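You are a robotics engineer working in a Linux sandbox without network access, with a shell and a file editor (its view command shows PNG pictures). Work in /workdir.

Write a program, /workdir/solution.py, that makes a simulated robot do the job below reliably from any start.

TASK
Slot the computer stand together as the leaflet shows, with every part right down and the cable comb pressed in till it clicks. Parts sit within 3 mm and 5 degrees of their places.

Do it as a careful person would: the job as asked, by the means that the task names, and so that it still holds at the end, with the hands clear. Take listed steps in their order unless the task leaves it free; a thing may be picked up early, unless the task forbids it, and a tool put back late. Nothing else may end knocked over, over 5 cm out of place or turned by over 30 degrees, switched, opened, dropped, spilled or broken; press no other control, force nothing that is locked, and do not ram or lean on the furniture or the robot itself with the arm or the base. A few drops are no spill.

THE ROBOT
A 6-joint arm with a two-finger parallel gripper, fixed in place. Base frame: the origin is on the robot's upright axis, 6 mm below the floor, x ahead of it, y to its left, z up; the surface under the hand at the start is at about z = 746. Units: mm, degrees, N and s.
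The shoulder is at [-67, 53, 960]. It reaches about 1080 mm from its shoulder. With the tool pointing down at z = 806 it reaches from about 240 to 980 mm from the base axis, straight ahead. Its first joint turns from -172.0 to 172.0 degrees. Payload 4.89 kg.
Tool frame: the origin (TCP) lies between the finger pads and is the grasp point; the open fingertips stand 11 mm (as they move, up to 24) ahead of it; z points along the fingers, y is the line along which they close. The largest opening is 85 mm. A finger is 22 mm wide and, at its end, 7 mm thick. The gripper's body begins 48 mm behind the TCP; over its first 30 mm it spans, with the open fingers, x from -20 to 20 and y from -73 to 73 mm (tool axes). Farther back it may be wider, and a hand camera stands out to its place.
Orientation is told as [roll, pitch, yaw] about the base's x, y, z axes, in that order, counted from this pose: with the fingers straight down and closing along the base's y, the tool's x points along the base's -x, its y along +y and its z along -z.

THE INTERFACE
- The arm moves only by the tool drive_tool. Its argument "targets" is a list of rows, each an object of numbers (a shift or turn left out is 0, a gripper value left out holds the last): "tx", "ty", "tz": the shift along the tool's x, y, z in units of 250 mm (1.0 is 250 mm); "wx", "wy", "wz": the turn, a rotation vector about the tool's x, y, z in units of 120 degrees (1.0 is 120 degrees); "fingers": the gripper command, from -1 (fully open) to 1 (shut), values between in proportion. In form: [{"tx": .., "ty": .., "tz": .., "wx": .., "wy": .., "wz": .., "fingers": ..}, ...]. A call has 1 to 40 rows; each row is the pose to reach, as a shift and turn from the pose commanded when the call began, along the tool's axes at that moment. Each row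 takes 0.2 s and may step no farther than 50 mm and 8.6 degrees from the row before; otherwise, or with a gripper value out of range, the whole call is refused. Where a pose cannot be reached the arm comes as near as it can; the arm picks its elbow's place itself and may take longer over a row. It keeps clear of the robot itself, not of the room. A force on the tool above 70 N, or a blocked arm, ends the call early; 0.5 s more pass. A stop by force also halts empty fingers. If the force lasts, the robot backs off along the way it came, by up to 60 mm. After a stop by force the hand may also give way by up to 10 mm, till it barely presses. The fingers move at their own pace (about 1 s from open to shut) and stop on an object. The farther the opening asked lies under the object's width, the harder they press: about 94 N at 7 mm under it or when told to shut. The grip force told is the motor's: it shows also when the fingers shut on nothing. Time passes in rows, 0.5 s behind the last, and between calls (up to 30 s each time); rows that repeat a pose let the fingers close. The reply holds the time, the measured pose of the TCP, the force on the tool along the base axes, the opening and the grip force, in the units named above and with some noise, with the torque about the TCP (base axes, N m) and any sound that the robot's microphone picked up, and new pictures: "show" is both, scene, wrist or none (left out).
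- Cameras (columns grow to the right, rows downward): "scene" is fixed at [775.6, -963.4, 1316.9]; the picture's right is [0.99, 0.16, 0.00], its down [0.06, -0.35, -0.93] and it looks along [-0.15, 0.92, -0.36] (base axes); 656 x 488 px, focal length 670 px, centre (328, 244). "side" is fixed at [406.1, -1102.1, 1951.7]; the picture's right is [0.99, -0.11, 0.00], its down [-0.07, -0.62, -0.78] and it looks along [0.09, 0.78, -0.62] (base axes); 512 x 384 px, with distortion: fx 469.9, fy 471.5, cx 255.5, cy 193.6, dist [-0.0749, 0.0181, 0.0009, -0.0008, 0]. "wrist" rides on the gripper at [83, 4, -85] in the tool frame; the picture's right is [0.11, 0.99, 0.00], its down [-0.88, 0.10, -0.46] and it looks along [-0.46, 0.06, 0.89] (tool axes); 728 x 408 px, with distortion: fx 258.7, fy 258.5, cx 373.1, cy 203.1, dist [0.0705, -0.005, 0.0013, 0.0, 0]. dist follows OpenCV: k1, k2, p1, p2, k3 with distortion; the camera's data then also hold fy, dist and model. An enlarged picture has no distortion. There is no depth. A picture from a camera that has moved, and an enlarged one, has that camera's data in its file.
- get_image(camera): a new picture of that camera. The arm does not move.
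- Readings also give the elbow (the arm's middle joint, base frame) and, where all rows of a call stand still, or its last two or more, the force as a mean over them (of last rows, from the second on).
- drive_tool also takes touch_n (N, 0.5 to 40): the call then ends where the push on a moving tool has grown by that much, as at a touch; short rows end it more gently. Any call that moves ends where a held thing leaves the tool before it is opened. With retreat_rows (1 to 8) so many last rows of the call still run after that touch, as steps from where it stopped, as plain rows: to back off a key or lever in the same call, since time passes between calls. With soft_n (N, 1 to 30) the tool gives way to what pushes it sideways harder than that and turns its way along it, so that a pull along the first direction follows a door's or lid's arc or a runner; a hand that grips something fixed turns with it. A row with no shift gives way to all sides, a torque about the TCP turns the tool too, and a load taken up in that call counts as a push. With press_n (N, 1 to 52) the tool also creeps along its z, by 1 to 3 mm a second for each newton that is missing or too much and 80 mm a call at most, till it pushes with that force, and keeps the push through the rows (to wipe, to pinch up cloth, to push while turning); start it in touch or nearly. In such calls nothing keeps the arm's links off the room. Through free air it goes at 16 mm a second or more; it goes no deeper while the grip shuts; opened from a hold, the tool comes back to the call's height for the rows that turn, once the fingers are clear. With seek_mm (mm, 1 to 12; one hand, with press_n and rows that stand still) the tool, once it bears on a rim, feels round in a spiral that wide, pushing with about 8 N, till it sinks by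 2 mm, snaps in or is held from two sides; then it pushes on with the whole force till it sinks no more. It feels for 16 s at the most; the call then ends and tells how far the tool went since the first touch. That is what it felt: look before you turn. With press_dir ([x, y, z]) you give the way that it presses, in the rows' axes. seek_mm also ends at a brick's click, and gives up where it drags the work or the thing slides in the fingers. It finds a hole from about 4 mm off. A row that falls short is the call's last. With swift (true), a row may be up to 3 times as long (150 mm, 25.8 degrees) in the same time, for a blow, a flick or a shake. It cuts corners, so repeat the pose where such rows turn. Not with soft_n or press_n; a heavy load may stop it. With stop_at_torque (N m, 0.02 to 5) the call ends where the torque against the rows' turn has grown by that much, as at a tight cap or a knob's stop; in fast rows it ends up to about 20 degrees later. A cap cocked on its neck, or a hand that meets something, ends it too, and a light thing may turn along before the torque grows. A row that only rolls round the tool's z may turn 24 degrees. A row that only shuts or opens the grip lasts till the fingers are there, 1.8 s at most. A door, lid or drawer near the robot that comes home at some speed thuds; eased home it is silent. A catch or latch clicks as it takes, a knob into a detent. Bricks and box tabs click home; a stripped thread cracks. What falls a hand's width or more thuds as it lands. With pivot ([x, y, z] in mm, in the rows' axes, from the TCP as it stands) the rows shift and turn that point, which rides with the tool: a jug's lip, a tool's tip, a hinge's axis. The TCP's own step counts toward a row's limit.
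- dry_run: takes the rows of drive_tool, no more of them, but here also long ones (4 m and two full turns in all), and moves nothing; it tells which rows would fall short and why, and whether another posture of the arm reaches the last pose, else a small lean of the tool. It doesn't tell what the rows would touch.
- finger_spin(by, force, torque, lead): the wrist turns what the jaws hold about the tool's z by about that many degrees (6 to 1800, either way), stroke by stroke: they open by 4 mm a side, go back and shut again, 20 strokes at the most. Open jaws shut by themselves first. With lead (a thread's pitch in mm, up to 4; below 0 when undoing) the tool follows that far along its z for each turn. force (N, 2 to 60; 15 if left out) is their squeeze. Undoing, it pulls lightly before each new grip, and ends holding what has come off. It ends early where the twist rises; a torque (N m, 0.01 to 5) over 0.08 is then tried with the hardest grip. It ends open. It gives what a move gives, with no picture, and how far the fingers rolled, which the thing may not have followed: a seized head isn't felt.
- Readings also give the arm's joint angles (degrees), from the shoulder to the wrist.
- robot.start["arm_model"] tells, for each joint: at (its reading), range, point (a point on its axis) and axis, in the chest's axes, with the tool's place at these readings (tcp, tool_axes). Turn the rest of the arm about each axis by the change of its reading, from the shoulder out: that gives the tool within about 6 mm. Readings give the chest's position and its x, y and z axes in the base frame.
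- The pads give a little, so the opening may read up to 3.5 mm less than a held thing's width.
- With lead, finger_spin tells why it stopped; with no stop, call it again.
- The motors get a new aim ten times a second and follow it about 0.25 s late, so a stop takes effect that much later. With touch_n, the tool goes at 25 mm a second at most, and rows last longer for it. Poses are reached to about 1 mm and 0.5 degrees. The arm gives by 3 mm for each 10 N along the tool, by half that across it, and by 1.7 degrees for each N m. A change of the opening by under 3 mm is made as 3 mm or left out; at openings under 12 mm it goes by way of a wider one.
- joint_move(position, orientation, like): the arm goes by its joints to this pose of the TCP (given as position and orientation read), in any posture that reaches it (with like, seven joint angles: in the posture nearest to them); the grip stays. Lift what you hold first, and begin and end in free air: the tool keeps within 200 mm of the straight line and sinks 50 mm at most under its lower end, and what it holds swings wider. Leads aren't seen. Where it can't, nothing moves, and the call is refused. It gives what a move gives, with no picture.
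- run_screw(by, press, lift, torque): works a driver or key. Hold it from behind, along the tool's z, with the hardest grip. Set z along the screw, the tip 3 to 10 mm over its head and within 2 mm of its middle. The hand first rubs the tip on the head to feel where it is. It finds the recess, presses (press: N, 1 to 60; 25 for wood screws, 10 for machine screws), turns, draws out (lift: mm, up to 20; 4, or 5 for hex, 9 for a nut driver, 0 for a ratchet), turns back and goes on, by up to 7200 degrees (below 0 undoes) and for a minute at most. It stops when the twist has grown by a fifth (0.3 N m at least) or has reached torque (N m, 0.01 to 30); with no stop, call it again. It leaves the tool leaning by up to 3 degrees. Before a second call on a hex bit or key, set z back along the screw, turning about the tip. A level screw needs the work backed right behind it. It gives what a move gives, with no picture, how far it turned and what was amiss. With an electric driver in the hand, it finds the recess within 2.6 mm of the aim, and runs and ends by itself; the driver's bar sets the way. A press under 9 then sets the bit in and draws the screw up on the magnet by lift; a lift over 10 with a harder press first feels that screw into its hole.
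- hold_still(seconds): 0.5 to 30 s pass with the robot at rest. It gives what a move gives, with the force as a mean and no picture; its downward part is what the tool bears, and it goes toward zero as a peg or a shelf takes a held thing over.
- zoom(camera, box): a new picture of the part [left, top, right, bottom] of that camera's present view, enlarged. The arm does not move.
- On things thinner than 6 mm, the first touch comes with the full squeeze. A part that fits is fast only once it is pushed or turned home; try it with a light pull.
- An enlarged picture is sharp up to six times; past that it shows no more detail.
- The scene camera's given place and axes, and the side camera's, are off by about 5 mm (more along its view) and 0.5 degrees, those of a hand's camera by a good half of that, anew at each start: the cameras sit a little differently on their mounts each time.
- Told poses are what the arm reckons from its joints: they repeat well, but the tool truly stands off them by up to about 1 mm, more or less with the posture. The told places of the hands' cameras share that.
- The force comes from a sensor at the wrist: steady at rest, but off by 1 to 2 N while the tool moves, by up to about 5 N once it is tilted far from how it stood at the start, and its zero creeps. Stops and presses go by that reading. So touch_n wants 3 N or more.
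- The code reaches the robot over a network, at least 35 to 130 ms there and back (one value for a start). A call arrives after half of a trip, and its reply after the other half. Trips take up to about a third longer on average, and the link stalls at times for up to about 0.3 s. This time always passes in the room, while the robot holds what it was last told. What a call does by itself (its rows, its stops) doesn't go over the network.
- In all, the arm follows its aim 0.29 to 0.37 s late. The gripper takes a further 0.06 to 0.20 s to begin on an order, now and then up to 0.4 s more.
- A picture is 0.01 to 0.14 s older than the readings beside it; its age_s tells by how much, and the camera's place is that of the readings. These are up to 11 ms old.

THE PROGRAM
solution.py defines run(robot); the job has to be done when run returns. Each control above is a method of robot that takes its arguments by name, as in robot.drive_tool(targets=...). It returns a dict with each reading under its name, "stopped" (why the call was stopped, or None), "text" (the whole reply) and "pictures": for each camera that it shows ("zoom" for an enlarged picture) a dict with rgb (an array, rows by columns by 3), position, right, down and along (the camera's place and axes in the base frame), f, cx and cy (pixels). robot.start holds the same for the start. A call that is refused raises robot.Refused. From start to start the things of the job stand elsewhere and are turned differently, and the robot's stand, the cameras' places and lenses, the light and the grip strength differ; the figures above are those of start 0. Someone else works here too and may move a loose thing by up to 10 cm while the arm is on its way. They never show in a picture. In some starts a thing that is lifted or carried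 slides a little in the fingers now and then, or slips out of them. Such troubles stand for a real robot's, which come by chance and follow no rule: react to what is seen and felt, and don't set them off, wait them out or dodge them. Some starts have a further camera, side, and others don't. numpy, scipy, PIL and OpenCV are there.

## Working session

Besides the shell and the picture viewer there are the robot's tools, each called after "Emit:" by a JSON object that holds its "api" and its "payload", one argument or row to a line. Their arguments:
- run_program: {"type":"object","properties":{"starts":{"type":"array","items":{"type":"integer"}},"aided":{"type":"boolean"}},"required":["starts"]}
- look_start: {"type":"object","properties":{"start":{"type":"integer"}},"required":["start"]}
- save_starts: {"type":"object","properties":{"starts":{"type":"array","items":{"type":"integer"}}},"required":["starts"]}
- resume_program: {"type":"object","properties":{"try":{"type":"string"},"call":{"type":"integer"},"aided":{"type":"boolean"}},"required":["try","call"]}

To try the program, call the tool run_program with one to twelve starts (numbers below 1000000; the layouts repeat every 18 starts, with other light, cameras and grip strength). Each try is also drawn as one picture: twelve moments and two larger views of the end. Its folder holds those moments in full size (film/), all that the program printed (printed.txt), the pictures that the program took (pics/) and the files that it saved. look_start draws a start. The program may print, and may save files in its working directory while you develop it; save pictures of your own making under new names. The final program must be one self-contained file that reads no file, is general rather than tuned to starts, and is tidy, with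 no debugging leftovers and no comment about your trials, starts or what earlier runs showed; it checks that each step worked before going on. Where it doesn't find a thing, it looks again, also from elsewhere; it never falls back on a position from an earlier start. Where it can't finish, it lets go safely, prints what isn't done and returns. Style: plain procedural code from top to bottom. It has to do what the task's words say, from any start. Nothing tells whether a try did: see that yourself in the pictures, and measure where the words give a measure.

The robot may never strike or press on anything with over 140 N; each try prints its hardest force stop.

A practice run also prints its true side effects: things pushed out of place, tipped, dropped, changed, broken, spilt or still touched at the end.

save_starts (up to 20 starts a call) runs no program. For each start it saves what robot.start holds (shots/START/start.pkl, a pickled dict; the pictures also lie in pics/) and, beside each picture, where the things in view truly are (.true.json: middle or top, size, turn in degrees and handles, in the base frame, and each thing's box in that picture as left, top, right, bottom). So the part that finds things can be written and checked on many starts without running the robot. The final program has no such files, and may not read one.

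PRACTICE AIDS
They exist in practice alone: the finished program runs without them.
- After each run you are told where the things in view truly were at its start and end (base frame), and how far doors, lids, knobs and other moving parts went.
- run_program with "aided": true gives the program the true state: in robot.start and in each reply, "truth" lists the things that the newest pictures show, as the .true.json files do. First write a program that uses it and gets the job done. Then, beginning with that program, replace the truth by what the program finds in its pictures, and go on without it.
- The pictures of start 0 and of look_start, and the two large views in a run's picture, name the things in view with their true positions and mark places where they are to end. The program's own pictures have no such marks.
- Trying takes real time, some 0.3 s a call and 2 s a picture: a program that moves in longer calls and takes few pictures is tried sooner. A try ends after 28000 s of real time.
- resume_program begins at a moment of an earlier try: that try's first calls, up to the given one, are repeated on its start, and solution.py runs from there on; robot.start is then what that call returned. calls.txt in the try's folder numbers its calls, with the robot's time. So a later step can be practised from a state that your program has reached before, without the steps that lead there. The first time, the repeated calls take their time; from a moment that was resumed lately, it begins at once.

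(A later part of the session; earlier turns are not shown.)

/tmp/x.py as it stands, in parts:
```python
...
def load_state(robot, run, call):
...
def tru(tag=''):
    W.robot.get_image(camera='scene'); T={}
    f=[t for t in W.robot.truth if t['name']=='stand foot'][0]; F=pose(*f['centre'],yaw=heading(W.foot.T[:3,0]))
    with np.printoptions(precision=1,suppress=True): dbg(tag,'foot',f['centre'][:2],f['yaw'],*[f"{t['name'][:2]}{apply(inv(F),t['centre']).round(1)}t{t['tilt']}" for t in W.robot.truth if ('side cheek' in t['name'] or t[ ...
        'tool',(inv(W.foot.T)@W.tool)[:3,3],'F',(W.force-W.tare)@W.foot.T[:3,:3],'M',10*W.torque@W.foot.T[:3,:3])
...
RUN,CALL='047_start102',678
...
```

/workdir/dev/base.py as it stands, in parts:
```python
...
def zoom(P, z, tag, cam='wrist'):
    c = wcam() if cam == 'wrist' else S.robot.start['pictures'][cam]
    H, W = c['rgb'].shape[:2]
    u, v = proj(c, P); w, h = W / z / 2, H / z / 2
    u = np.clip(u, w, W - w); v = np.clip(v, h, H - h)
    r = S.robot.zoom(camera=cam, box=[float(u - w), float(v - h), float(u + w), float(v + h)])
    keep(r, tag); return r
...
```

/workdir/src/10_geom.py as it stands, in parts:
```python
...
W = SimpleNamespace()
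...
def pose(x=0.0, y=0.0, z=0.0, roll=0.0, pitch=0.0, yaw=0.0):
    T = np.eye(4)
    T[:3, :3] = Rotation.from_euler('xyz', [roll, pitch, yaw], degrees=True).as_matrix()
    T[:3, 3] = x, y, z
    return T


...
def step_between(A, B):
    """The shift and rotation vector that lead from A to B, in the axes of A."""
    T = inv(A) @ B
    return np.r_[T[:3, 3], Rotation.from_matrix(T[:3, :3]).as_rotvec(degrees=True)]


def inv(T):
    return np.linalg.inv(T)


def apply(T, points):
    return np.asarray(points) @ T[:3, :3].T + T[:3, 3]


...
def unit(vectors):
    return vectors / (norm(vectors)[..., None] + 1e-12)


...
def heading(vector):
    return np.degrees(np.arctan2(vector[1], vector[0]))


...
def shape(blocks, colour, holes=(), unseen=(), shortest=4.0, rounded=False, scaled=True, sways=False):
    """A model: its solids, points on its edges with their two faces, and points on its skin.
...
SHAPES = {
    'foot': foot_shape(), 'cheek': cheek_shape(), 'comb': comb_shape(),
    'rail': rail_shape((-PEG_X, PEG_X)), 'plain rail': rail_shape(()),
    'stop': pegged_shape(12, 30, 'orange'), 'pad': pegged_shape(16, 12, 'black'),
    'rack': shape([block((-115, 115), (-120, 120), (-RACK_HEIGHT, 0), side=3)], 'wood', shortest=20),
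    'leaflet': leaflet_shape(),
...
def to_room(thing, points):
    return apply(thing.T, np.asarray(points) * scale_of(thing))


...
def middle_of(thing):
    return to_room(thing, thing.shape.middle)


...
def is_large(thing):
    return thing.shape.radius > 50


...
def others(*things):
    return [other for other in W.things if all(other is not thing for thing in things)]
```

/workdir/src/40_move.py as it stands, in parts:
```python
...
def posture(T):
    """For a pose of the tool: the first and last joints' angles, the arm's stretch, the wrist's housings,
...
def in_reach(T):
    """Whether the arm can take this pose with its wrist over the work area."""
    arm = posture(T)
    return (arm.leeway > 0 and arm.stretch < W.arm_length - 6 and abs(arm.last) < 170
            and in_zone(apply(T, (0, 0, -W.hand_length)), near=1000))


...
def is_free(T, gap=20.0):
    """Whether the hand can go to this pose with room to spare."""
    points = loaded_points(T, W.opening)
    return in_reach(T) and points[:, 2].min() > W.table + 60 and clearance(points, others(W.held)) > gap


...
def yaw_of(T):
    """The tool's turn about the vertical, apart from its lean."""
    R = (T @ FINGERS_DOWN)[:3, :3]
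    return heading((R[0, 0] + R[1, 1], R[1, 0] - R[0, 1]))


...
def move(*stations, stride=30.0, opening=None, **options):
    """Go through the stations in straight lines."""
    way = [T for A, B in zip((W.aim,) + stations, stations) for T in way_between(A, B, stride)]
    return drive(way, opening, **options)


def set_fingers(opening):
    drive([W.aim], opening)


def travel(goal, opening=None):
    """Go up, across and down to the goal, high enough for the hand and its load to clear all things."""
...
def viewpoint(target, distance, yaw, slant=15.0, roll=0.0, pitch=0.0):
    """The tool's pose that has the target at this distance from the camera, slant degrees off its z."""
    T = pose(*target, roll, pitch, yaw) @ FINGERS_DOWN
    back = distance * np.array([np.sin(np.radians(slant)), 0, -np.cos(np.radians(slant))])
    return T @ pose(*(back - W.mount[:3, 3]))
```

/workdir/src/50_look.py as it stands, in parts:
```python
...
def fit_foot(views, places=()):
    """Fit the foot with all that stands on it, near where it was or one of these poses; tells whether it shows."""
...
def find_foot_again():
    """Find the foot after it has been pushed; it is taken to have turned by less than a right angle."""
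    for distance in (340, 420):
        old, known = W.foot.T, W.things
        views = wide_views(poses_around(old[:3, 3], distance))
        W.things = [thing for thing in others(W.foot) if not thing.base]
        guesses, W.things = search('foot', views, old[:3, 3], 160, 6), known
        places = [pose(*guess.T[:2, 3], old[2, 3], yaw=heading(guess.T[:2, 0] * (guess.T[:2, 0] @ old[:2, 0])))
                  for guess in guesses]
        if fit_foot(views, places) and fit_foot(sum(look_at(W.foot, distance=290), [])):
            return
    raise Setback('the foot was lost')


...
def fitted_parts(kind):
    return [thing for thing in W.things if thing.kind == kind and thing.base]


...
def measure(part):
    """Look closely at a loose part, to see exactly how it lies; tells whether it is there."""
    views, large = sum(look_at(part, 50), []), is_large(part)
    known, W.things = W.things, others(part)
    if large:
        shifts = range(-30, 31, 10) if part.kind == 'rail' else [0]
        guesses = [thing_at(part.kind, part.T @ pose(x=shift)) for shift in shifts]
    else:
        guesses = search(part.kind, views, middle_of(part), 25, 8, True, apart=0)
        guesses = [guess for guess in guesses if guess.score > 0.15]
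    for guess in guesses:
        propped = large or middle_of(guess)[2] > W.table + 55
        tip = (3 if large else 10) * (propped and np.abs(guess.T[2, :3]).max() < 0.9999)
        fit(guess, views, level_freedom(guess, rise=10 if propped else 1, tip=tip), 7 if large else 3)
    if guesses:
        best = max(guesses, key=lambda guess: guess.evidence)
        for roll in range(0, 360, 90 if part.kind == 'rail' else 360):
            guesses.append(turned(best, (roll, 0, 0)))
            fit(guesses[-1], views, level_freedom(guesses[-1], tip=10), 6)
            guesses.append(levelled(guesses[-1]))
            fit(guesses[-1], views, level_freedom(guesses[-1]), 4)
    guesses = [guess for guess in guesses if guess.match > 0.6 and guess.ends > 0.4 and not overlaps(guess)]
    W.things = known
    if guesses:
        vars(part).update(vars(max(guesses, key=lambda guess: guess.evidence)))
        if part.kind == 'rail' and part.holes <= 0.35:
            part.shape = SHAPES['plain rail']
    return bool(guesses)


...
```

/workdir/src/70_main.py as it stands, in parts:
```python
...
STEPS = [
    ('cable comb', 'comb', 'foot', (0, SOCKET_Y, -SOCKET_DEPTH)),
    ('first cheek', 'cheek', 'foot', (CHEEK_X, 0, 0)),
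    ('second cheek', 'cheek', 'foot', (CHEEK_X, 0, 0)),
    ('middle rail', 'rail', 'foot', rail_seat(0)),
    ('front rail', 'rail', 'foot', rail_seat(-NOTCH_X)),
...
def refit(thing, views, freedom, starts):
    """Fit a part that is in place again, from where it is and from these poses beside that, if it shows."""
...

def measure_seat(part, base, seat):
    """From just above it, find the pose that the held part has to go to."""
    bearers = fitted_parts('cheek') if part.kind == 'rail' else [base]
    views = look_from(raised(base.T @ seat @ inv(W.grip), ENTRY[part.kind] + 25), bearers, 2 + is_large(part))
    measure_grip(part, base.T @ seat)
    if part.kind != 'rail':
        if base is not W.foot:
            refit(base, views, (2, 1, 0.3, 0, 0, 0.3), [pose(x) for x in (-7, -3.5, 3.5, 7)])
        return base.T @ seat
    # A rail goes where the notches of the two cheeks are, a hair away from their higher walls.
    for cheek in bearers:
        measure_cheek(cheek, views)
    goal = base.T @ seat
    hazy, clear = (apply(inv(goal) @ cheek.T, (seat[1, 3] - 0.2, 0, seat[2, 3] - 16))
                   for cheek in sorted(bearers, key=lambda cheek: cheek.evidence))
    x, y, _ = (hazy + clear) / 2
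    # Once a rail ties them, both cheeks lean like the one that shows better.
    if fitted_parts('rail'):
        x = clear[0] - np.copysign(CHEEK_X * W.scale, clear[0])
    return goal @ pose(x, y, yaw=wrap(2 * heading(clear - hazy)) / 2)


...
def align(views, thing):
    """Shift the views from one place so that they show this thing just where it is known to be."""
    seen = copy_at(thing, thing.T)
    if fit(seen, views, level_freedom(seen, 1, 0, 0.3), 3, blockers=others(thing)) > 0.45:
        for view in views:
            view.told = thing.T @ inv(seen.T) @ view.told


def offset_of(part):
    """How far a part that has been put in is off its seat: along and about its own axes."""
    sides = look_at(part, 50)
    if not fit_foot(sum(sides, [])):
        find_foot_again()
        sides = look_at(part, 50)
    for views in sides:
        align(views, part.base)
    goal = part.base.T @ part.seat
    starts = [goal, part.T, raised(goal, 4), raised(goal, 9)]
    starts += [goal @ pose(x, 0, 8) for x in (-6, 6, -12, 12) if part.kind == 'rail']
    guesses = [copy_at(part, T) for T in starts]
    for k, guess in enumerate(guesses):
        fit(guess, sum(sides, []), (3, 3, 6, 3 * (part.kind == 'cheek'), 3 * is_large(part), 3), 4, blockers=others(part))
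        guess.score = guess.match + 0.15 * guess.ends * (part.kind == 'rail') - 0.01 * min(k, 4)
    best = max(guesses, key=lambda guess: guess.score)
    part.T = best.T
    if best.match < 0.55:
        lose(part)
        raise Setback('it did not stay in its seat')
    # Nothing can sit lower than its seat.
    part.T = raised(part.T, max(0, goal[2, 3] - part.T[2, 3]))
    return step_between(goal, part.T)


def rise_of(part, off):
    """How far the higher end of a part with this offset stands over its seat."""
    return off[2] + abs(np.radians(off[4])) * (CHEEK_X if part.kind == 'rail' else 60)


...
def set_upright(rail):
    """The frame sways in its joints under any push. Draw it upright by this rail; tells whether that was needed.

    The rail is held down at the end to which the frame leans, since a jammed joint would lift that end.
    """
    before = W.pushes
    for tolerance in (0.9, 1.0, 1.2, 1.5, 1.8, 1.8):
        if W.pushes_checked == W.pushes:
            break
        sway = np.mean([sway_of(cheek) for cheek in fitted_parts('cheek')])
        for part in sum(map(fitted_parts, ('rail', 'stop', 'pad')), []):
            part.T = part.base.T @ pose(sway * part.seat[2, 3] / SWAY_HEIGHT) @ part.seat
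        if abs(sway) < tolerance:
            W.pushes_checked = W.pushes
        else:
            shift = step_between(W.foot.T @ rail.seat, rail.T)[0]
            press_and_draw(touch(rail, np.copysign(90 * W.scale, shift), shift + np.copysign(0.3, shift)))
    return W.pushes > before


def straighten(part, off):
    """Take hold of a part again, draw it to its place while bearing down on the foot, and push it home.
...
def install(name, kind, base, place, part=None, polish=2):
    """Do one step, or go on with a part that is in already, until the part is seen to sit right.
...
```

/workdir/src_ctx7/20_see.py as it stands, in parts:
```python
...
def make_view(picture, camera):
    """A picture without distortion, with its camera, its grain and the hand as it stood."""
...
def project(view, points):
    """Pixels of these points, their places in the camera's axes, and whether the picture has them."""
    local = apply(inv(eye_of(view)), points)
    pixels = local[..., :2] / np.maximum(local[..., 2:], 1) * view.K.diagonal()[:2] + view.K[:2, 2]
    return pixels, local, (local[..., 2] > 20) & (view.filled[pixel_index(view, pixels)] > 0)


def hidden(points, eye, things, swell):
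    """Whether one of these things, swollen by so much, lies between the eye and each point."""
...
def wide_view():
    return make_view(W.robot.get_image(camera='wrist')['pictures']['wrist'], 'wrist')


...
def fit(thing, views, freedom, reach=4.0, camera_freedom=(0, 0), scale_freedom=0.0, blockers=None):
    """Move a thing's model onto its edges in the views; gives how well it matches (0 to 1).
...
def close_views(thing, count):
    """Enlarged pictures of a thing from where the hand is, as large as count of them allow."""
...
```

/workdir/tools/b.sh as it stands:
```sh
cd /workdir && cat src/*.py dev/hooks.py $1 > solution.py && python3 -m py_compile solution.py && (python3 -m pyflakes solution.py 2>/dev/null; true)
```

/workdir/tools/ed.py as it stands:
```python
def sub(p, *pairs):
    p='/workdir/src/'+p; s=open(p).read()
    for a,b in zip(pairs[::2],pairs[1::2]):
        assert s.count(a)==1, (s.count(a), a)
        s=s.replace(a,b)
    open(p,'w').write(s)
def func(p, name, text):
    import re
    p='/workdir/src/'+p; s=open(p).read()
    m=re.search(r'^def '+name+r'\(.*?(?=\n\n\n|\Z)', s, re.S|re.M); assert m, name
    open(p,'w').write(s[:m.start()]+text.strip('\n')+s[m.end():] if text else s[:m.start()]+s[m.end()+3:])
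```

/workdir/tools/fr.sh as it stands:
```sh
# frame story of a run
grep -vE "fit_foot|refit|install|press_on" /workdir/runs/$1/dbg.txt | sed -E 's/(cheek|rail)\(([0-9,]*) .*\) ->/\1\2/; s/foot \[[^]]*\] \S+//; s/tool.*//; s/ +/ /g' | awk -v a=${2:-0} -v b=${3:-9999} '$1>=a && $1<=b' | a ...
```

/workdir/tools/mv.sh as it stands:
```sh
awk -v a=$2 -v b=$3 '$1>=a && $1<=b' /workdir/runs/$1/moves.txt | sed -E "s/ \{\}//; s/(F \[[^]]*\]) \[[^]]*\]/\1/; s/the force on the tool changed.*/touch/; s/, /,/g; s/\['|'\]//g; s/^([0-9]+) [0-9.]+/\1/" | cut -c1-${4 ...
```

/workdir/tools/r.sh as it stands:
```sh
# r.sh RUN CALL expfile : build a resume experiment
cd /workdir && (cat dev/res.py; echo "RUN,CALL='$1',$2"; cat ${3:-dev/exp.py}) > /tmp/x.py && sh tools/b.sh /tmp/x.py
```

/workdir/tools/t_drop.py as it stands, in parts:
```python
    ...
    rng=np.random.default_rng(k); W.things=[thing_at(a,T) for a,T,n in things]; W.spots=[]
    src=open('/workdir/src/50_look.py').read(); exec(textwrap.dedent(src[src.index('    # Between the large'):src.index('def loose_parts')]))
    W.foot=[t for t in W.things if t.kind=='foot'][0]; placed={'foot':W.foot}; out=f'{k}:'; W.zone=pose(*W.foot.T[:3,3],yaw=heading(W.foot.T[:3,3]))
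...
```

```bash
cd /workdir && cp -r src src_ctx8 && cat > /tmp/e.py <<'EOF'
exec(open('/workdir/tools/ed.py').read())
func('70_main.py','align','')
sub('70_main.py',
"""    for views in sides:
        align(views, part.base)
""","""    measure_base(part.base, views)
""",
"""    sides = look_at(part, 50)
    if not fit_foot(sum(sides, [])):
        find_foot_again()
        sides = look_at(part, 50)
""","""    views = look_at(part, 50)
    if not fit_foot(views):
        find_foot_again()
        views = look_at(part, 50)
""",
"fit(guess, sum(sides, []), (3","fit(guess, views, (3",
"""        if base is not W.foot:
            refit(base, views, (2, 1, 0.3, 0, 0, 0.3), [pose(x) for x in (-7, -3.5, 3.5, 7)])
""","""        measure_base(base, views)
""",
"""def measure_seat(""",'''def measure_base(base, views):
    """Fit the rail that bears a stop or a pad: it shifts lengthwise as the frame sways."""
    if base.kind == 'rail':
        goal = W.foot.T @ base.seat
        base.T = goal @ pose(step_between(goal, base.T)[0])
        refit(base, views, (2, 1, 0.3, 0, 0, 0.3), [pose(x) for x in (-7, -3.5, 3.5, 7)])


def measure_seat(''',
"""    before = W.pushes
    for tolerance in (0.9,""","""    before, off = W.pushes, step_between(W.foot.T @ rail.seat, rail.T)
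    # Till a rail ties them, each cheek leans on its own.
    if len(fitted_parts('rail')) == 1 and rise_of(rail, off) > 5.5:
        for cheek in sorted(fitted_parts('cheek'), key=lambda cheek: cheek.T[:2, 3] @ rail.T[:2, 2], reverse=True):
            straighten(cheek, np.zeros(6))
        return True
    for tolerance in (0.9,""")
func('50_look.py','look_at','''def stations_for(thing, distance, bearing):
    """Poses of the tool that show a thing, leaning toward this bearing: the best first, each with its line of sight."""
    middle, large = middle_of(thing), is_large(thing)
    points = to_room(thing, thing.shape.skin[::7])
    points = points[points[:, 2] >= middle[2]]
    outward = pose(*middle, yaw=heading(middle) + bearing)
    options, leans = [], (42, 55) if large and abs(thing.T[2, 0]) > 0.7 else (0, 15, 30, 42)
    sides = ((3, 62), (29, 0), (3, -62)) if large else ((5, 50), (24, 0), (5, -50))
    for turn, (slant, side), lean in product(range(-150, 181, 30), sides, leans):
        T = viewpoint(middle, distance, yaw_of(W.aim) + turn, slant) @ pose(y=side)
        T = outward @ pose(pitch=-lean) @ inv(outward) @ T
        if in_reach(T):
            eye = (T @ W.mount)[:3, 3]
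            cost = abs(turn) / 150 + abs(posture(T).last) / 300 + lean / 30
            ray = unit((eye - middle) @ thing.T[:3, :3] * [0.3 if thing.kind == 'rail' else 1, 1, 1])
            local = apply(inv(T @ W.mount), points)
            cost += 3 * np.any(np.abs(local[:, :2]) > local[:, 2:] * W.field, axis=1).mean()
            options.append((cost + 5 * hidden(points, eye, others(thing), 0).mean(), T, ray))
    return [(T, ray) for _, T, ray in sorted(options, key=lambda option: option[0])]


def look_at(thing, opening=None, distance=None):
    """Enlarged pictures of a thing from two sides from which it is in plain sight."""
    views, rays, large = [], [], is_large(thing)
    for bearing in (0, 70, -70, 140, -140):
        for T, ray in stations_for(thing, distance or (230 if large else 200), bearing):
            if all(ray @ other < 0.94 for other in rays) and is_free(T):
                travel(T, opening)
                views += close_views(thing, 2 if large else 1) + ([wide_view()] if thing.base else [])
                rays.append(ray)
                if len(rays) == 2:
                    return views
    return views
''')
sub('50_look.py',"fit_foot(sum(look_at(W.foot, distance=290), []))","fit_foot(look_at(W.foot, distance=290))",
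"sum(look_at(part, 50), []), is_large(part)","look_at(part, 50), is_large(part)",
"""tip=10), 6)
""","""tip=10), 6)
            guesses[-1].evidence -= 0 if large else 6
""")
EOF
python3 /tmp/e.py && grep -n "look_at(" src/*.py dev/*.py && sh tools/b.sh && sh tools/fr.sh 053_start127 170 260 | cut -c1-200 | head -50
```

```text
src/50_look.py:47:def look_at(thing, opening=None, distance=None):
src/50_look.py:146:        if fit_foot(views, places) and fit_foot(look_at(W.foot, distance=290)):
src/50_look.py:211:    views, large = look_at(part, 50), is_large(part)
src/70_main.py:171:    views = look_at(part, 50)
src/70_main.py:174:        views = look_at(part, 50)
dev/aided.py:3:def look_at(t,yaw,opening=None):
dev/aided.py:32:        if look_at(t,yaw_of(t.T@G),op)>0.55: break
171 still_there rail754,208,750 True
180 measure_grip rail(604,428,862 l0 s0.00 m0.87 h0.00 e0.90 true+0+0+1) [44.3 0.2 10.5]
182 feel_down -> 15.7
189 push <616,385,837.1> 42 -> True height 2.6
199 offset_of rail604,424,819 [3.6 0. 4.4 0. 1.8 0.1]
202 sway_of cheek631,335,795 3.7
205 sway_of cheek577,515,795 5.0
216 press_and_draw [ 0.3 1. 41. ]
219 sway_of cheek630,340,795 -4.1
222 sway_of cheek576,517,795 2.9
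229 offset_of rail603,430,820 [-2.5 0.1 4.9 -0. 2.4 0.1]
238 press_and_draw [-0.1 -0.3 47.8]
247 press_and_draw [ 0.5 1.2 40.6]
254 offset_of rail603,431,820 [-3.1 0.2 4.8 -0. 2.4 0.1]
257 sway_of cheek630,340,795 -5.0
260 sway_of cheek576,517,795 2.4
```

```bash
cd /workdir && cat > dev/exp.py <<'EOF'
def _run(robot):
    load_state(robot, RUN, CALL); W.aim=W.tool; W.pushes=1
    R=[t for t in W.things if t.kind=='rail' and t.base]; R[0].shape=SHAPES['plain rail']
    _s=straighten
    def s(*c):
        r=_s(*c); tru(); return r
    globals()['straighten']=s
    tru()
    install('middle rail','rail',W.foot,STEPS[3][3],R[0]); tru()
EOF
sh tools/r.sh 053_start127 249 && sh tools/mv.sh 053_start127 245 252 120
```

```text
245 press_and_draw 1 [630.3,342.0,851.1] [-0.8,-0.6,107.0] F [-2.4,-11.4,47.6] w 0.0 39.8 j7 -87.8 []
246 press_and_draw 6 [630.3,342.3,851.3] [0.0,-0.2,107.0] F [0.0,-0.1,0.3] w 0.0 40.2 j7 -87.7 []
247 press_and_draw 3 [630.8,342.4,890.9] [0.0,-0.2,107.0] F [0.4,-0.4,-0.7] w 0.0 38.6 j7 -87.7 []
248 offset_of 9 [612.7,398.0,937.1] [0.0,-0.2,107.0] F [0.1,-0.6,-0.3] w 49.6 0.0 j7 -82.6 []
252 offset_of 15 [579.7,405.9,937.3] [-0.1,-0.2,47.0] F [-0.1,-0.3,-0.5] w 49.6 0.0 j7 -20.8 []
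```

Emit:
{"api": "resume_program", "payload": {
  "try": "053_start127",
  "call": 248,
  "aided": true
}}

```text
start 127: the program crashed; ended at 1011 s after 411 calls; force stops 0; side effects: none; picture: runs/054_start127/film.png
truly, at the start (base frame, mm): stand foot middle [603.0, 426.0, 739.0], turned -73.0 degrees; side cheek middle [380.0, 729.0, 794.0], turned -68.0 degrees; side cheek middle [399.0, 683.0, 794.0], turned -68.0 degrees; slotted rail middle [794.0, 148.0, 750.0], turned -152.0 degrees; plain rail middle [754.0, 208.0, 750.0], turned -157.0 degrees; slotted rail middle [758.0, 261.0, 750.0], turned 18.0 degrees; front stop middle [408.0, 401.0, 751.0], turned -12.0 degrees; front stop middle [440.0, 581.0, 757.0], turned 112.0 degrees; rest pad middle [577.0, 803.0, 742.0], turned -123.0 degrees; rest pad middle [418.0, 637.0, 748.0], turned 112.0 degrees; cable comb middle [609.0, 595.0, 741.0], turned -99.0 degrees; rail board middle [775.0, 211.0, 735.0], turned -65.0 degrees
truly, at the end (base frame, mm): stand foot middle [621.0, 392.0, 743.0], turned -74.0 degrees; side cheek middle [595.0, 483.0, 796.0], turned -74.0 degrees; side cheek middle [646.0, 303.0, 802.0], turned -74.0 degrees; slotted rail middle [794.0, 149.0, 750.0], turned -152.0 degrees; plain rail middle [611.0, 427.0, 826.0], turned 106.0 degrees; slotted rail middle [758.0, 261.0, 750.0], turned 18.0 degrees; front stop middle [408.0, 401.0, 751.0], turned -12.0 degrees; front stop middle [440.0, 581.0, 757.0], turned 112.0 degrees; rest pad middle [577.0, 803.0, 742.0], turned -123.0 degrees; rest pad middle [418.0, 637.0, 748.0], turned 112.0 degrees; cable comb middle [588.0, 383.0, 755.0], turned -74.0 degrees; cheek rack middle [412.0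, 651.0, 739.0], turned -68.0 degrees; computer stand leaflet middle [885.0, 573.0, 863.0], turned -48.0 degrees; rail board middle [775.0, 211.0, 735.0], turned -65.0 degrees
Traceback (most recent call last):
  File "solution.py", line 2021, in run
    try: _run(spy); verdict()
         ~~~~^^^^^
  File "solution.py", line 2060, in _run
    install('middle rail','rail',W.foot,STEPS[3][3],R[0]); tru()
    ~~~~~~~^^^^^^^^^^^^^^^^^^^^^^^^^^^^^^^^^^^^^^^^^^^^^^
  File "solution.py", line 1989, in g
    try: r=f(*a,**k)
           ~^^^^^^^^
  File "solution.py", line 1884, in install
    raise GiveUp(trouble)
<run_path>.GiveUp: the fingers did not close on it
```

```bash
cd /workdir && cut -c1-260 runs/054_start127/dbg.txt | grep -v "fit_foot\|refit" | head -50
```

```text
1  foot [604.0, 427.0] -73.0 si[-94.3  -0.6  56. ]t2 si[90.8 -0.5 57. ]t4 pl[-4.1  0.2 80. ]t2 tool [ 31.1   0.1 189.8] F [0. 0. 0.] M [ 0.1  1.  -0.2]
8   offset_of rail(603,431,820 l2 s0.00 m0.00 h0.00 e0.00 true+0-0-1) -> [-3.3  0.1  5.1 -0.   2.3  0. ]
8       plan cheek(631,337,795 l0 s0.00 m0.00 h0.00 e0.00 true-1+3+1) -> grasp at <-30,0,65.1> w9 o25 tw0 #0
20       push <603,328,813.0> 42 -> True height -0.5
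23     straighten cheek(631,337,795 l0 s0.00 m0.00 h0.00 e0.00 true+1-1-0)
24  foot [604.0, 426.0] -73.0 si[-93.   0.  56.]t2 si[94.3  0.6 56. ]t1 pl[-1.   0.3 80. ]t2 tool [ 95.2 -30.  124.2] F [ 0.   0.  -0.8] M [-1.7  0.7  0.3]
24       plan cheek(576,518,795 l0 s0.00 m0.00 h0.00 e0.00 true+1-3-0) -> grasp at <-30,0,65.1> w9 o25 tw0 #0
36       push <548,510,813.0> 42 -> True height -0.4
39     straighten cheek(576,518,795 l0 s0.00 m0.00 h0.00 e0.00 true+2-2-0)
40  foot [604.0, 427.0] -73.0 si[-92.7   1.   56. ]t2 si[94.  -0.3 56. ]t1 pl[-1.   0.3 80. ]t2 tool [-94.2 -29.9 123. ] F [-0.2 -0.1 -0.4] M [-1.3  0.4  0.1]
47   offset_of rail(604,428,819 l2 s0.00 m0.00 h0.00 e0.00 true+0-0-0) -> [-0.6  0.   4.5  0.   2.3 -0.1]
56     press_and_draw [-0.7 -0.1 47.6]
72     press_and_draw [ 0.2 -0.7 40.7]
72   press_on rail(604,428,819 l2 s0.00 m0.00 h0.00 e0.00 true+0+1-0)
79   offset_of rail(604,429,820 l2 s0.00 m0.00 h0.00 e0.00 true-0+0-1) -> [-1.2  0.1  4.8  0.   2.5  0. ]
79       plan cheek(632,337,795 l0 s0.00 m0.00 h0.00 e0.00 true-1+1-0) -> grasp at <-30,0,65.1> w9 o25 tw0 #0
91       push <603,328,813.0> 42 -> True height -1.0
94     straighten cheek(632,337,795 l0 s0.00 m0.00 h0.00 e0.00 true-1-1-0)
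95  foot [605.0, 426.0] -73.0 si[-93.   -0.4  56. ]t2 si[93.7 -0.9 56. ]t1 pl[-1.2 -0.7 80. ]t2 tool [ 94.5 -29.9 123.6] F [ 0.1  0.3 -0.6] M [-2.1  0.5  0.1]
95       plan cheek(577,518,795 l0 s0.00 m0.00 h0.00 e0.00 true+1-3-0) -> grasp at <-30,0,65.1> w9 o25 tw0 #0
107       push <549,510,813.0> 42 -> True height -0.8
110     straighten cheek(577,518,795 l0 s0.00 m0.00 h0.00 e0.00 true+1-2-0)
111  foot [605.0, 426.0] -74.0 si[-94.   -0.1  56. ]t2 si[93.7 -0.9 56. ]t1 pl[-1.2 -0.7 80. ]t2 tool [-94.3 -29.6 123.2] F [ 0.2  0.  -0.4] M [-2.2  0.6  0.1]
118   offset_of rail(604,428,819 l2 s0.00 m0.00 h0.00 e0.00 true-0-1-0) -> [-0.4  0.   4.4  0.   2.4 -0. ]
118     plan rail(604,428,819 l2 s0.00 m0.00 h0.00 e0.00 true-0-1-0) -> grasp at <-45,0,8.8> w20 o36 tw0 #0
124     sticks -> False
145           !! find_foot_again Setback the foot was lost
151     measure_grip rail(363,704,791 l0 s0.00 m0.87 h0.00 e0.00 true-1+0+1) [-44.9  -0.2  10.2]
158   set_down <363,704,774.9>
163     measure rail(363,703,759 l0 s0.00 m0.91 h0.01 e0.94 true+0+0-0) -> True
163   plan rail(363,703,759 l0 s0.00 m0.91 h0.01 e0.94 true+0+0-0) -> grasp at <-45,0,8.8> w20 o36 tw0 #1
166     still_there rail(363,703,759 l0 s0.00 m0.96 h0.00 e0.90 true+0+0-0) -> True
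172     still_there rail(363,703,759 l0 s0.00 m0.92 h0.00 e0.90 true+0-1+0) -> True
181       measure_grip rail(605,427,863 l0 s0.00 m0.89 h0.00 e0.90 true+0-0+1) [-44.9  -0.5   9.4]
183     feel_down -> 17.2
191     push <622,381,836.2> 42 -> False height 11.6
197     push <622,381,836.2> 42 -> False height 11.5
203     push <622,381,836.2> 42 -> False height 11.8
209     push <622,381,836.2> 42 -> False height 11.6
215     push <622,381,836.2> 42 -> False height 11.6
225   offset_of rail(611,428,826 l2 s0.00 m0.89 h0.00 e0.90 true+0-1-0) -> [ 3.7 -0.4 11.4 -0.1  2.  -0.4]
225       plan cheek(585,515,795 l0 s0.00 m0.00 h0.00 e0.00 true+10-32+1) -> grasp at <-28,0,65.5> w9 o25 tw0 #0
232         !! close_on Setback the fingers did not close on it
241   offset_of rail(611,427,826 l2 s0.00 m0.89 h0.00 e0.90 true-0-0+0) -> [ 3.5 -0.2 11.1 -0.1  1.7 -0.2]
241       plan cheek(586,515,795 l0 s0.00 m0.00 h0.00 e0.00 true+9-32+1) -> grasp at <-30,0,65.1> w9 o25 tw0 #0
248         !! close_on Setback the fingers did not close on it
257   offset_of rail(611,427,826 l2 s0.00 m0.89 h0.00 e0.90 true-0-0+0) -> [ 3.6  0.1 11.1 -0.1  1.7 -0.2]
257       plan cheek(586,515,795 l0 s0.00 m0.00 h0.00 e0.00 true+9-32+1) -> grasp at <-30,0,65.1> w9 o25 tw0 #0
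264         !! close_on Setback the fingers did not close on it
273   offset_of rail(611,427,826 l2 s0.00 m0.89 h0.00 e0.90 true-0-0-0) -> [ 3.7  0.4 11.4 -0.1  1.9 -0.1]
```

View /workdir/runs/054_start127/film.png

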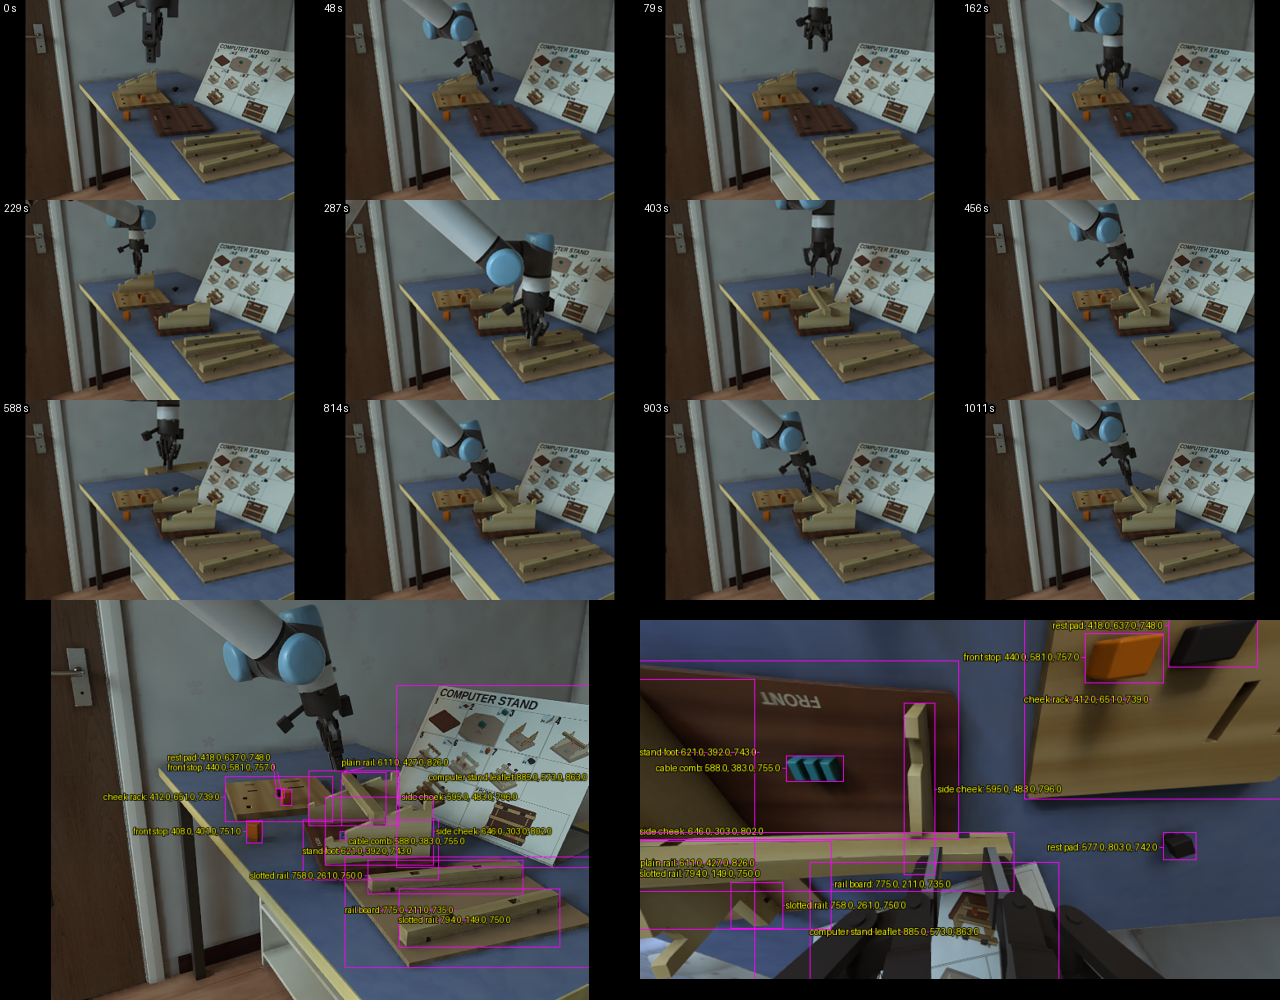

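```bash
cd /workdir && grep -m1 calibrate runs/053_start127/dbg.txt | cut -c1-150; sh tools/mv.sh 054_start127 9 39 110; echo; sh tools/mv.sh 054_start127 48 72 100;  echo; sh tools/mv.sh 054_start127 119 130 130
```

```text
27 calibrate foot(603,426,740 l0 s0.00 m0.89 h0.91 e0.97 true+0-0-1) s0.997 [-5.  -0.  -0.6  0.1  0.1 -0.1]
9 straighten 14 [603.1,328.3,858.2] [-0.4,-15.1,17.1] F [1.1,0.0,0.7] w 25.6 0.0 j7 2.2 []
10 close_on 3 [603.1,328.1,843.4] [-0.4,-15.1,17.1] F [1.3,-0.2,0.8] w 25.6 0.1 j7 2.2 []
11 close_on 9 {'touch_n': 5} [603.0,328.2,813.2] [-0.4,-15.1,17.1] F [1.1,-0.4,0.5] w 25.6 0.1 j7 2.2 []
12 close_on 1 [603.1,328.2,813.3] [-0.4,-15.1,17.1] F [1.1,-0.2,0.5] w 25.6 0.0 j7 2.2 []
13 close_on 1 [602.9,328.4,813.4] [-0.9,-15.1,17.4] F [0.7,0.8,0.8] w 9.1 50.4 j7 2.1 []
14 straighten 2 [603.2,327.8,813.3] [-0.9,-15.4,17.4] F [1.9,0.3,11.2] w 8.8 49.6 j7 2.1 []
15 straighten 1 [603.2,327.8,813.1] [-1.0,-15.5,17.3] F [-0.7,-2.9,13.4] w 8.8 49.5 j7 2.1 []
16 straighten 1 [603.1,327.8,813.0] [-1.0,-15.5,17.3] F [3.6,-1.5,10.9] w 8.8 49.5 j7 2.1 []
17 straighten 1 [602.8,328.3,812.9] [-1.1,-15.6,17.2] F [4.1,-3.0,8.4] w 8.8 50.2 j7 2.3 []
18 straighten 1 [603.0,328.3,812.8] [-0.9,-15.4,17.2] F [0.9,0.0,7.0] w 8.8 49.4 j7 2.2 []
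19 push 2 [603.1,328.2,812.6] [-0.8,-15.7,17.2] F [-2.8,-1.4,23.8] w 8.8 50.0 j7 2.2 []
20 push 3 [603.2,328.0,812.5] [-0.7,-15.6,17.2] F [0.5,-0.3,5.5] w 8.8 49.6 j7 2.2 []
21 let_go 1 [603.3,327.7,812.1] [-0.2,-15.0,17.0] F [1.1,0.0,0.3] w 24.8 0.1 j7 2.1 []
22 let_go 2 [602.6,327.4,826.3] [-0.2,-15.0,17.0] F [1.4,0.2,0.3] w 24.8 0.1 j7 2.1 []
23 let_go 3 [602.6,327.8,872.0] [-0.2,-15.0,17.0] F [1.3,-0.2,0.0] w 24.8 0.0 j7 2.2 []
25 straighten 14 [547.9,509.5,857.3] [-0.2,-15.0,17.0] F [1.2,0.1,0.8] w 24.8 0.0 j7 19.5 []
26 close_on 3 [548.0,509.4,842.5] [-0.2,-15.0,17.0] F [1.3,-0.3,0.5] w 24.8 0.2 j7 19.5 []
27 close_on 9 {'touch_n': 5} [547.6,509.0,812.6] [-0.2,-15.0,17.0] F [1.6,0.2,0.5] w 24.8 0.1 j7 19.5 []
28 close_on 1 [547.6,509.0,812.7] [-0.2,-15.0,17.0] F [1.6,0.0,0.9] w 24.8 0.0 j7 19.5 []
29 close_on 1 [547.6,508.7,812.8] [-0.3,-15.0,17.0] F [2.7,-1.0,0.5] w 8.8 49.6 j7 19.5 []
30 straighten 2 [547.8,508.6,812.7] [-0.2,-15.0,17.0] F [0.8,-1.7,9.3] w 8.8 50.0 j7 19.5 []
31 straighten 2 [547.9,508.7,812.7] [-0.3,-14.8,17.0] F [2.3,-2.8,8.2] w 8.8 49.4 j7 19.5 []
32 straighten 1 [547.9,509.2,812.7] [-0.5,-14.7,17.0] F [1.9,-5.1,11.1] w 8.8 50.1 j7 19.6 []
33 straighten 1 [548.2,509.8,812.7] [-0.5,-14.7,16.9] F [1.0,-5.9,10.4] w 8.8 49.3 j7 19.8 []
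34 straighten 1 [548.4,509.6,812.7] [-0.2,-14.7,16.8] F [3.1,-1.0,9.0] w 8.8 49.9 j7 19.7 []
35 push 2 [548.3,509.5,812.6] [-0.1,-14.9,16.8] F [-1.1,-3.4,20.2] w 8.8 49.9 j7 19.7 []
36 push 3 [548.3,509.4,812.6] [-0.1,-14.9,16.8] F [2.5,0.2,3.4] w 8.8 49.8 j7 19.6 []
37 let_go 1 [547.9,509.3,811.1] [-0.1,-14.9,16.8] F [1.3,0.0,0.6] w 24.8 0.0 j7 19.6 []
38 let_go 2 [548.0,509.0,826.0] [-0.1,-14.9,16.8] F [0.8,-0.1,0.5] w 24.8 0.1 j7 19.6 []
39 let_go 3 [547.7,509.1,870.8] [-0.1,-14.9,16.8] F [1.1,-0.1,0.1] w 24.8 0.0 j7 19.6 []

48 press_on 18 [578.0,512.5,879.9] [0.1,0.2,106.6] F [0.2,-0.2,-0.3] w 0.0 37.2 j7 -72.4 []
49 press_on 11 {'touch_n': 5} [578.6,512.4,858.8] [0.1,0.2,106.6] F [0.0,-0.1,0.9] w 0.0 39.9 j7 -72
50 press_and_draw 2 [577.9,514.4,858.2] [0.0,-0.1,106.6] F [-1.6,-0.9,9.6] w 0.0 39.8 j7 -72.4 []
51 press_and_draw 3 [578.1,513.6,858.2] [-0.1,-0.5,106.6] F [-3.1,0.5,19.7] w 0.0 39.6 j7 -72.6 []
52 press_and_draw 2 [578.5,513.0,858.4] [-0.2,-0.8,106.6] F [-5.1,1.5,27.2] w 0.0 39.9 j7 -72.7 []
53 press_and_draw 2 [578.5,513.2,858.2] [-0.3,-1.0,106.6] F [-7.7,1.2,37.3] w 0.0 39.5 j7 -72.8 []
54 press_and_draw 2 [578.6,512.7,858.2] [-0.6,-1.2,106.6] F [-7.7,2.0,46.5] w 0.0 40.3 j7 -72.8 []
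55 press_and_draw 7 [578.9,512.7,858.9] [0.1,0.2,106.6] F [-0.1,-0.4,2.5] w 0.0 40.1 j7 -72.5 []
56 press_and_draw 3 [578.8,512.5,898.0] [0.1,0.2,106.6] F [0.1,0.1,-0.7] w 0.0 37.5 j7 -72.5 []
57 press_on 12 [629.6,340.7,881.5] [0.1,0.2,106.6] F [0.1,0.1,-0.1] w 0.0 37.1 j7 -87.3 []
58 press_on 11 {'touch_n': 5} [629.8,340.8,851.4] [0.1,0.2,106.6] F [0.2,-0.3,0.8] w 0.0 39.8 j7 -87
59 press_and_draw 2 [629.8,340.7,851.2] [0.0,0.0,106.6] F [-2.6,-1.8,12.6] w 0.0 39.8 j7 -87.4 []
60 press_and_draw 2 [629.8,340.7,851.1] [-0.2,0.0,106.6] F [-2.3,-4.9,21.2] w 0.0 39.6 j7 -87.3 []
61 press_and_draw 2 [629.8,340.6,851.0] [-0.3,-0.2,106.6] F [-3.8,-6.3,31.8] w 0.0 40.2 j7 -87.4 []
62 press_and_draw 2 [629.7,340.7,850.9] [-0.5,-0.3,106.6] F [-3.8,-9.1,42.3] w 0.0 40.3 j7 -87.4 []
63 press_and_draw 2 [629.7,340.9,850.9] [-0.7,-0.2,106.6] F [-1.9,-12.2,48.5] w 0.0 39.8 j7 -87.4 []
64 press_and_draw 1 [629.6,341.2,850.9] [-0.7,-0.1,106.6] F [-2.5,-14.5,50.8] w 0.0 39.7 j7 -87.3 []
65 press_and_draw 1 [629.4,342.1,851.1] [-0.8,-0.1,106.6] F [0.4,-12.2,48.3] w 0.0 39.9 j7 -87.3 []
66 press_and_draw 1 [629.4,342.3,851.1] [-0.9,-0.2,106.6] F [0.5,-11.8,49.9] w 0.0 40.2 j7 -87.3 []
67 press_and_draw 1 [629.3,342.2,851.0] [-1.0,-0.5,106.6] F [0.5,-6.9,49.8] w 0.0 39.9 j7 -87.4 []
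68 press_and_draw 1 [629.4,342.1,851.0] [-1.0,-0.7,106.6] F [-0.1,-4.2,49.4] w 0.0 40.0 j7 -87.4 []
69 press_and_draw 1 [629.4,342.0,851.0] [-1.1,-0.8,106.6] F [-0.1,-1.6,49.4] w 0.0 39.9 j7 -87.5 []
70 press_and_draw 1 [629.3,341.3,850.8] [-1.2,-1.0,106.6] F [0.1,2.3,48.7] w 0.0 39.8 j7 -87.6 []
71 press_and_draw 7 [628.9,340.3,851.5] [0.1,0.2,106.6] F [0.4,0.0,0.0] w 0.0 36.8 j7 -87.3 []
72 press_and_draw 3 [629.2,341.3,891.1] [0.1,0.2,106.6] F [0.1,-0.3,-0.6] w 0.0 37.0 j7 -87.2 []

119 straighten 19 [592.2,469.3,886.6] [0.3,2.4,-73.5] F [0.7,-0.6,-0.6] w 36.0 0.1 j7 103.3 []
120 close_on 3 [592.2,469.4,871.7] [0.2,2.4,-73.5] F [0.7,-0.1,0.2] w 36.0 0.0 j7 103.3 []
121 close_on 9 {'touch_n': 5} [592.2,469.2,841.5] [0.3,2.4,-73.5] F [1.0,0.0,-0.6] w 36.0 0.2 j7 103.3 []
122 close_on 1 [592.2,469.2,841.6] [0.3,2.4,-73.5] F [0.7,0.1,-0.5] w 36.0 0.0 j7 103.3 []
123 close_on 1 [592.1,469.2,841.6] [-0.2,2.4,-73.5] F [0.0,0.2,-0.6] w 20.0 50.1 j7 103.2 []
124 sticks 3 [591.7,469.6,847.2] [0.0,2.6,-73.5] F [0.0,1.5,-2.9] w 20.0 50.5 j7 103.2 []
125 measure_seat 4 [592.0,469.8,884.7] [0.2,1.3,-73.3] F [0.0,1.3,-5.8] w 20.0 49.6 j7 103.4 []
128 find_foot_again 5 [591.6,476.6,962.1] [0.1,-1.0,-74.7] F [0.8,0.4,-1.6] w 20.0 49.6 j7 106.1 heard: thud
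129 find_foot_again 3 [591.8,475.5,961.9] [0.2,-0.5,-74.7] F [0.2,0.3,-1.3] w 20.0 50.0 j7 105.9 []
```

```bash
cd /workdir && cat > dev/exp.py <<'EOF'
def _run(robot):
    load_state(robot, '053_start127', 249); W.aim=W.tool; W.pushes=1
    tru('closed')
    set_fingers(25); tru('open')
    set_fingers(0); tru('closed')
    T0=W.aim; P=W.foot.T@pose(-95,0,-5)
    for a in (-1,-2,-3,-4):
        move(P@pose(pitch=a)@inv(P)@T0); move(W.aim); tru(f'rolled {a}')
        set_fingers(25); tru('open'); set_fingers(0)
    set_fingers(25)
    for cam in ('scene','side'):
        if cam in robot.start['pictures']:
            v=make_view(robot.start['pictures'][cam],cam); u=project(v,to_room(W.foot,(0,0,50)))[0]
            robot.zoom(camera=cam,box=[int(u[0]-70),int(u[1]-50),int(u[0]+70),int(u[1]+50)])
EOF
sh tools/r.sh 053_start127 249; sed -n '277,279p' runs/054_start127/calls.txt | cut -c1-200
```

```text
277 443.7 s drive_tool
278 444.8 s drive_tool
279 446.0 s drive_tool
```

Emit:
{"api": "resume_program", "payload": {
  "try": "054_start127",
  "call": 277,
  "aided": true
}}

```text
start 127: the program ran to its end; ended at 470 s after 33 calls; force stops 0; side effects: the hand isn't clear of rs rail1; picture: runs/055_start127/film.png
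truly, at the start (base frame, mm): stand foot middle [603.0, 426.0, 739.0], turned -73.0 degrees; side cheek middle [380.0, 729.0, 794.0], turned -68.0 degrees; side cheek middle [399.0, 683.0, 794.0], turned -68.0 degrees; slotted rail middle [794.0, 148.0, 750.0], turned -152.0 degrees; plain rail middle [754.0, 208.0, 750.0], turned -157.0 degrees; slotted rail middle [758.0, 261.0, 750.0], turned 18.0 degrees; front stop middle [408.0, 401.0, 751.0], turned -12.0 degrees; front stop middle [440.0, 581.0, 757.0], turned 112.0 degrees; rest pad middle [577.0, 803.0, 742.0], turned -123.0 degrees; rest pad middle [418.0, 637.0, 748.0], turned 112.0 degrees; cable comb middle [609.0, 595.0, 741.0], turned -99.0 degrees; rail board middle [775.0, 211.0, 735.0], turned -65.0 degrees
truly, at the end (base frame, mm): stand foot middle [604.0, 427.0, 739.0], turned -73.0 degrees; side cheek middle [577.0, 516.0, 795.0], turned -73.0 degrees; side cheek middle [631.0, 337.0, 795.0], turned -73.0 degrees; slotted rail middle [794.0, 148.0, 750.0], turned -152.0 degrees; plain rail middle [604.0, 428.0, 819.0], turned -73.0 degrees; slotted rail middle [758.0, 261.0, 750.0], turned 18.0 degrees; front stop middle [408.0, 401.0, 751.0], turned -12.0 degrees; front stop middle [440.0, 581.0, 757.0], turned 112.0 degrees; rest pad middle [577.0, 803.0, 742.0], turned -123.0 degrees; rest pad middle [418.0, 637.0, 748.0], turned 112.0 degrees; cable comb middle [571.0, 417.0, 751.0], turned -73.0 degrees; cheek rack middle [412.0, 651.0, 739.0], turned -68.0 degrees; computer stand leaflet middle [885.0, 573.0, 863.0], turned -48.0 degrees; rail board middle [775.0, 211.0, 735.0], turned -65.0 degrees
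```

```bash
cd /workdir && cut -c1-260 runs/055_start127/dbg.txt; ls runs/055_start127/pics | tail -3
```

```text
1 closed foot [604.0, 426.0] -73.0 si[-95.2  -0.3  56. ]t1 si[92.   0.2 57. ]t3 pl[-5.1  0.5 84. ]t0 tool [-93.9 -29.9  65.2] F [0. 0. 0.] M [-3.5 -0.3  0.6]
3 open foot [604.0, 426.0] -73.0 si[-93.    0.1  56. ]t2 si[93.  -0.1 56. ]t2 pl[-1.   0.3 80. ]t2 tool [-93.9 -29.8  65.2] F [-1.6 -1.  -0. ] M [-1.9  0.2  0.1]
5 closed foot [604.0, 426.0] -73.0 si[-94.9   0.7  56. ]t0 si[92.   0.2 57. ]t3 pl[-4.1  0.2 83. ]t0 tool [-93.7 -29.8  65.2] F [-0.2 -2.1  0.4] M [ 0.1 -0.6 -0.4]
8 rolled -1 foot [604.0, 427.0] -73.0 si[-95.9   1.   56. ]t1 si[93.  -0.1 57. ]t3 pl[-5.1  0.5 85. ]t1 tool [-95.3 -29.3  64.9] F [ 0.8 -1.  -0.1] M [-1.9 -1.1 -0.4]
10 open foot [604.0, 427.0] -73.0 si[-93.    0.1  56. ]t2 si[94.  -0.4 56. ]t2 pl[-1.   0.3 80. ]t2 tool [-95.3 -29.2  64.9] F [-1.7 -1.5 -0. ] M [-1.3  0.1 -0.1]
14 rolled -2 foot [604.0, 427.0] -73.0 si[-95.9   1.   56. ]t2 si[92.   0.2 57. ]t3 pl[-6.   0.8 86. ]t1 tool [-96.3 -29.1  65.4] F [-1.2 -2.5  3.8] M [-2.6  0.8 -0.1]
16 open foot [604.0, 427.0] -73.0 si[-92.7   1.   56. ]t2 si[94.  -0.4 56. ]t2 pl[-1.   0.3 80. ]t2 tool [-96.5 -29.2  64.4] F [-1.5 -1.1  0.5] M [-1.8  0.5  0.1]
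20 rolled -3 foot [604.0, 427.0] -73.0 si[-97.1   0.3  57. ]t3 si[92.   0.2 57. ]t3 pl[-7.3  0.1 87. ]t2 tool [-97.5 -29.2  64.5] F [-1.2 -1.1 -0.1] M [-0.7  0.8 -0.4]
22 open foot [604.0, 427.0] -73.0 si[-92.7   1.   56. ]t2 si[94.  -0.4 56. ]t1 pl[-1.   0.3 80. ]t2 tool [-97.5 -29.2  64.6] F [-1.6 -1.4 -0. ] M [-1.4  0.2 -0. ]
26 rolled -4 foot [604.0, 427.0] -73.0 si[-98.4  -0.4  57. ]t4 si[92.   0.2 57. ]t3 pl[-8.2  0.4 89. ]t3 tool [-98.5 -30.1  65.2] F [-0.4 -2.9  6.1] M [-7.9  0.5  0.3]
28 open foot [604.0, 427.0] -73.0 si[-93.    0.1  56. ]t2 si[94.  -0.4 56. ]t2 pl[-1.   0.3 80. ]t2 tool [-98.5 -30.   64.2] F [-1.5 -1.2 -0.1] M [-1.6  0.3  0.1]
33 VERDICT 10 worst 335.5 cheek[1.7, 0.1, -0.0]t2 rail[322.2, 32.7, -87.6]t0 rail[-1.0, 0.3, 4.5]t2 rail[203.7, 31.2, -87.6]t0 stop[22.6, -127.3, -62.3]t0 stop[-140.3, -44.3, -56.3]t0 pad[-312.7, 15.9, -108.6]t0 pad[-200.2, -184.6, -102.6]t0
33 real 32.2 robot 31.65 cpu 1.08 pics 14 clock 469.5
344_zoom.png
345_scene.json
345_scene.png
```

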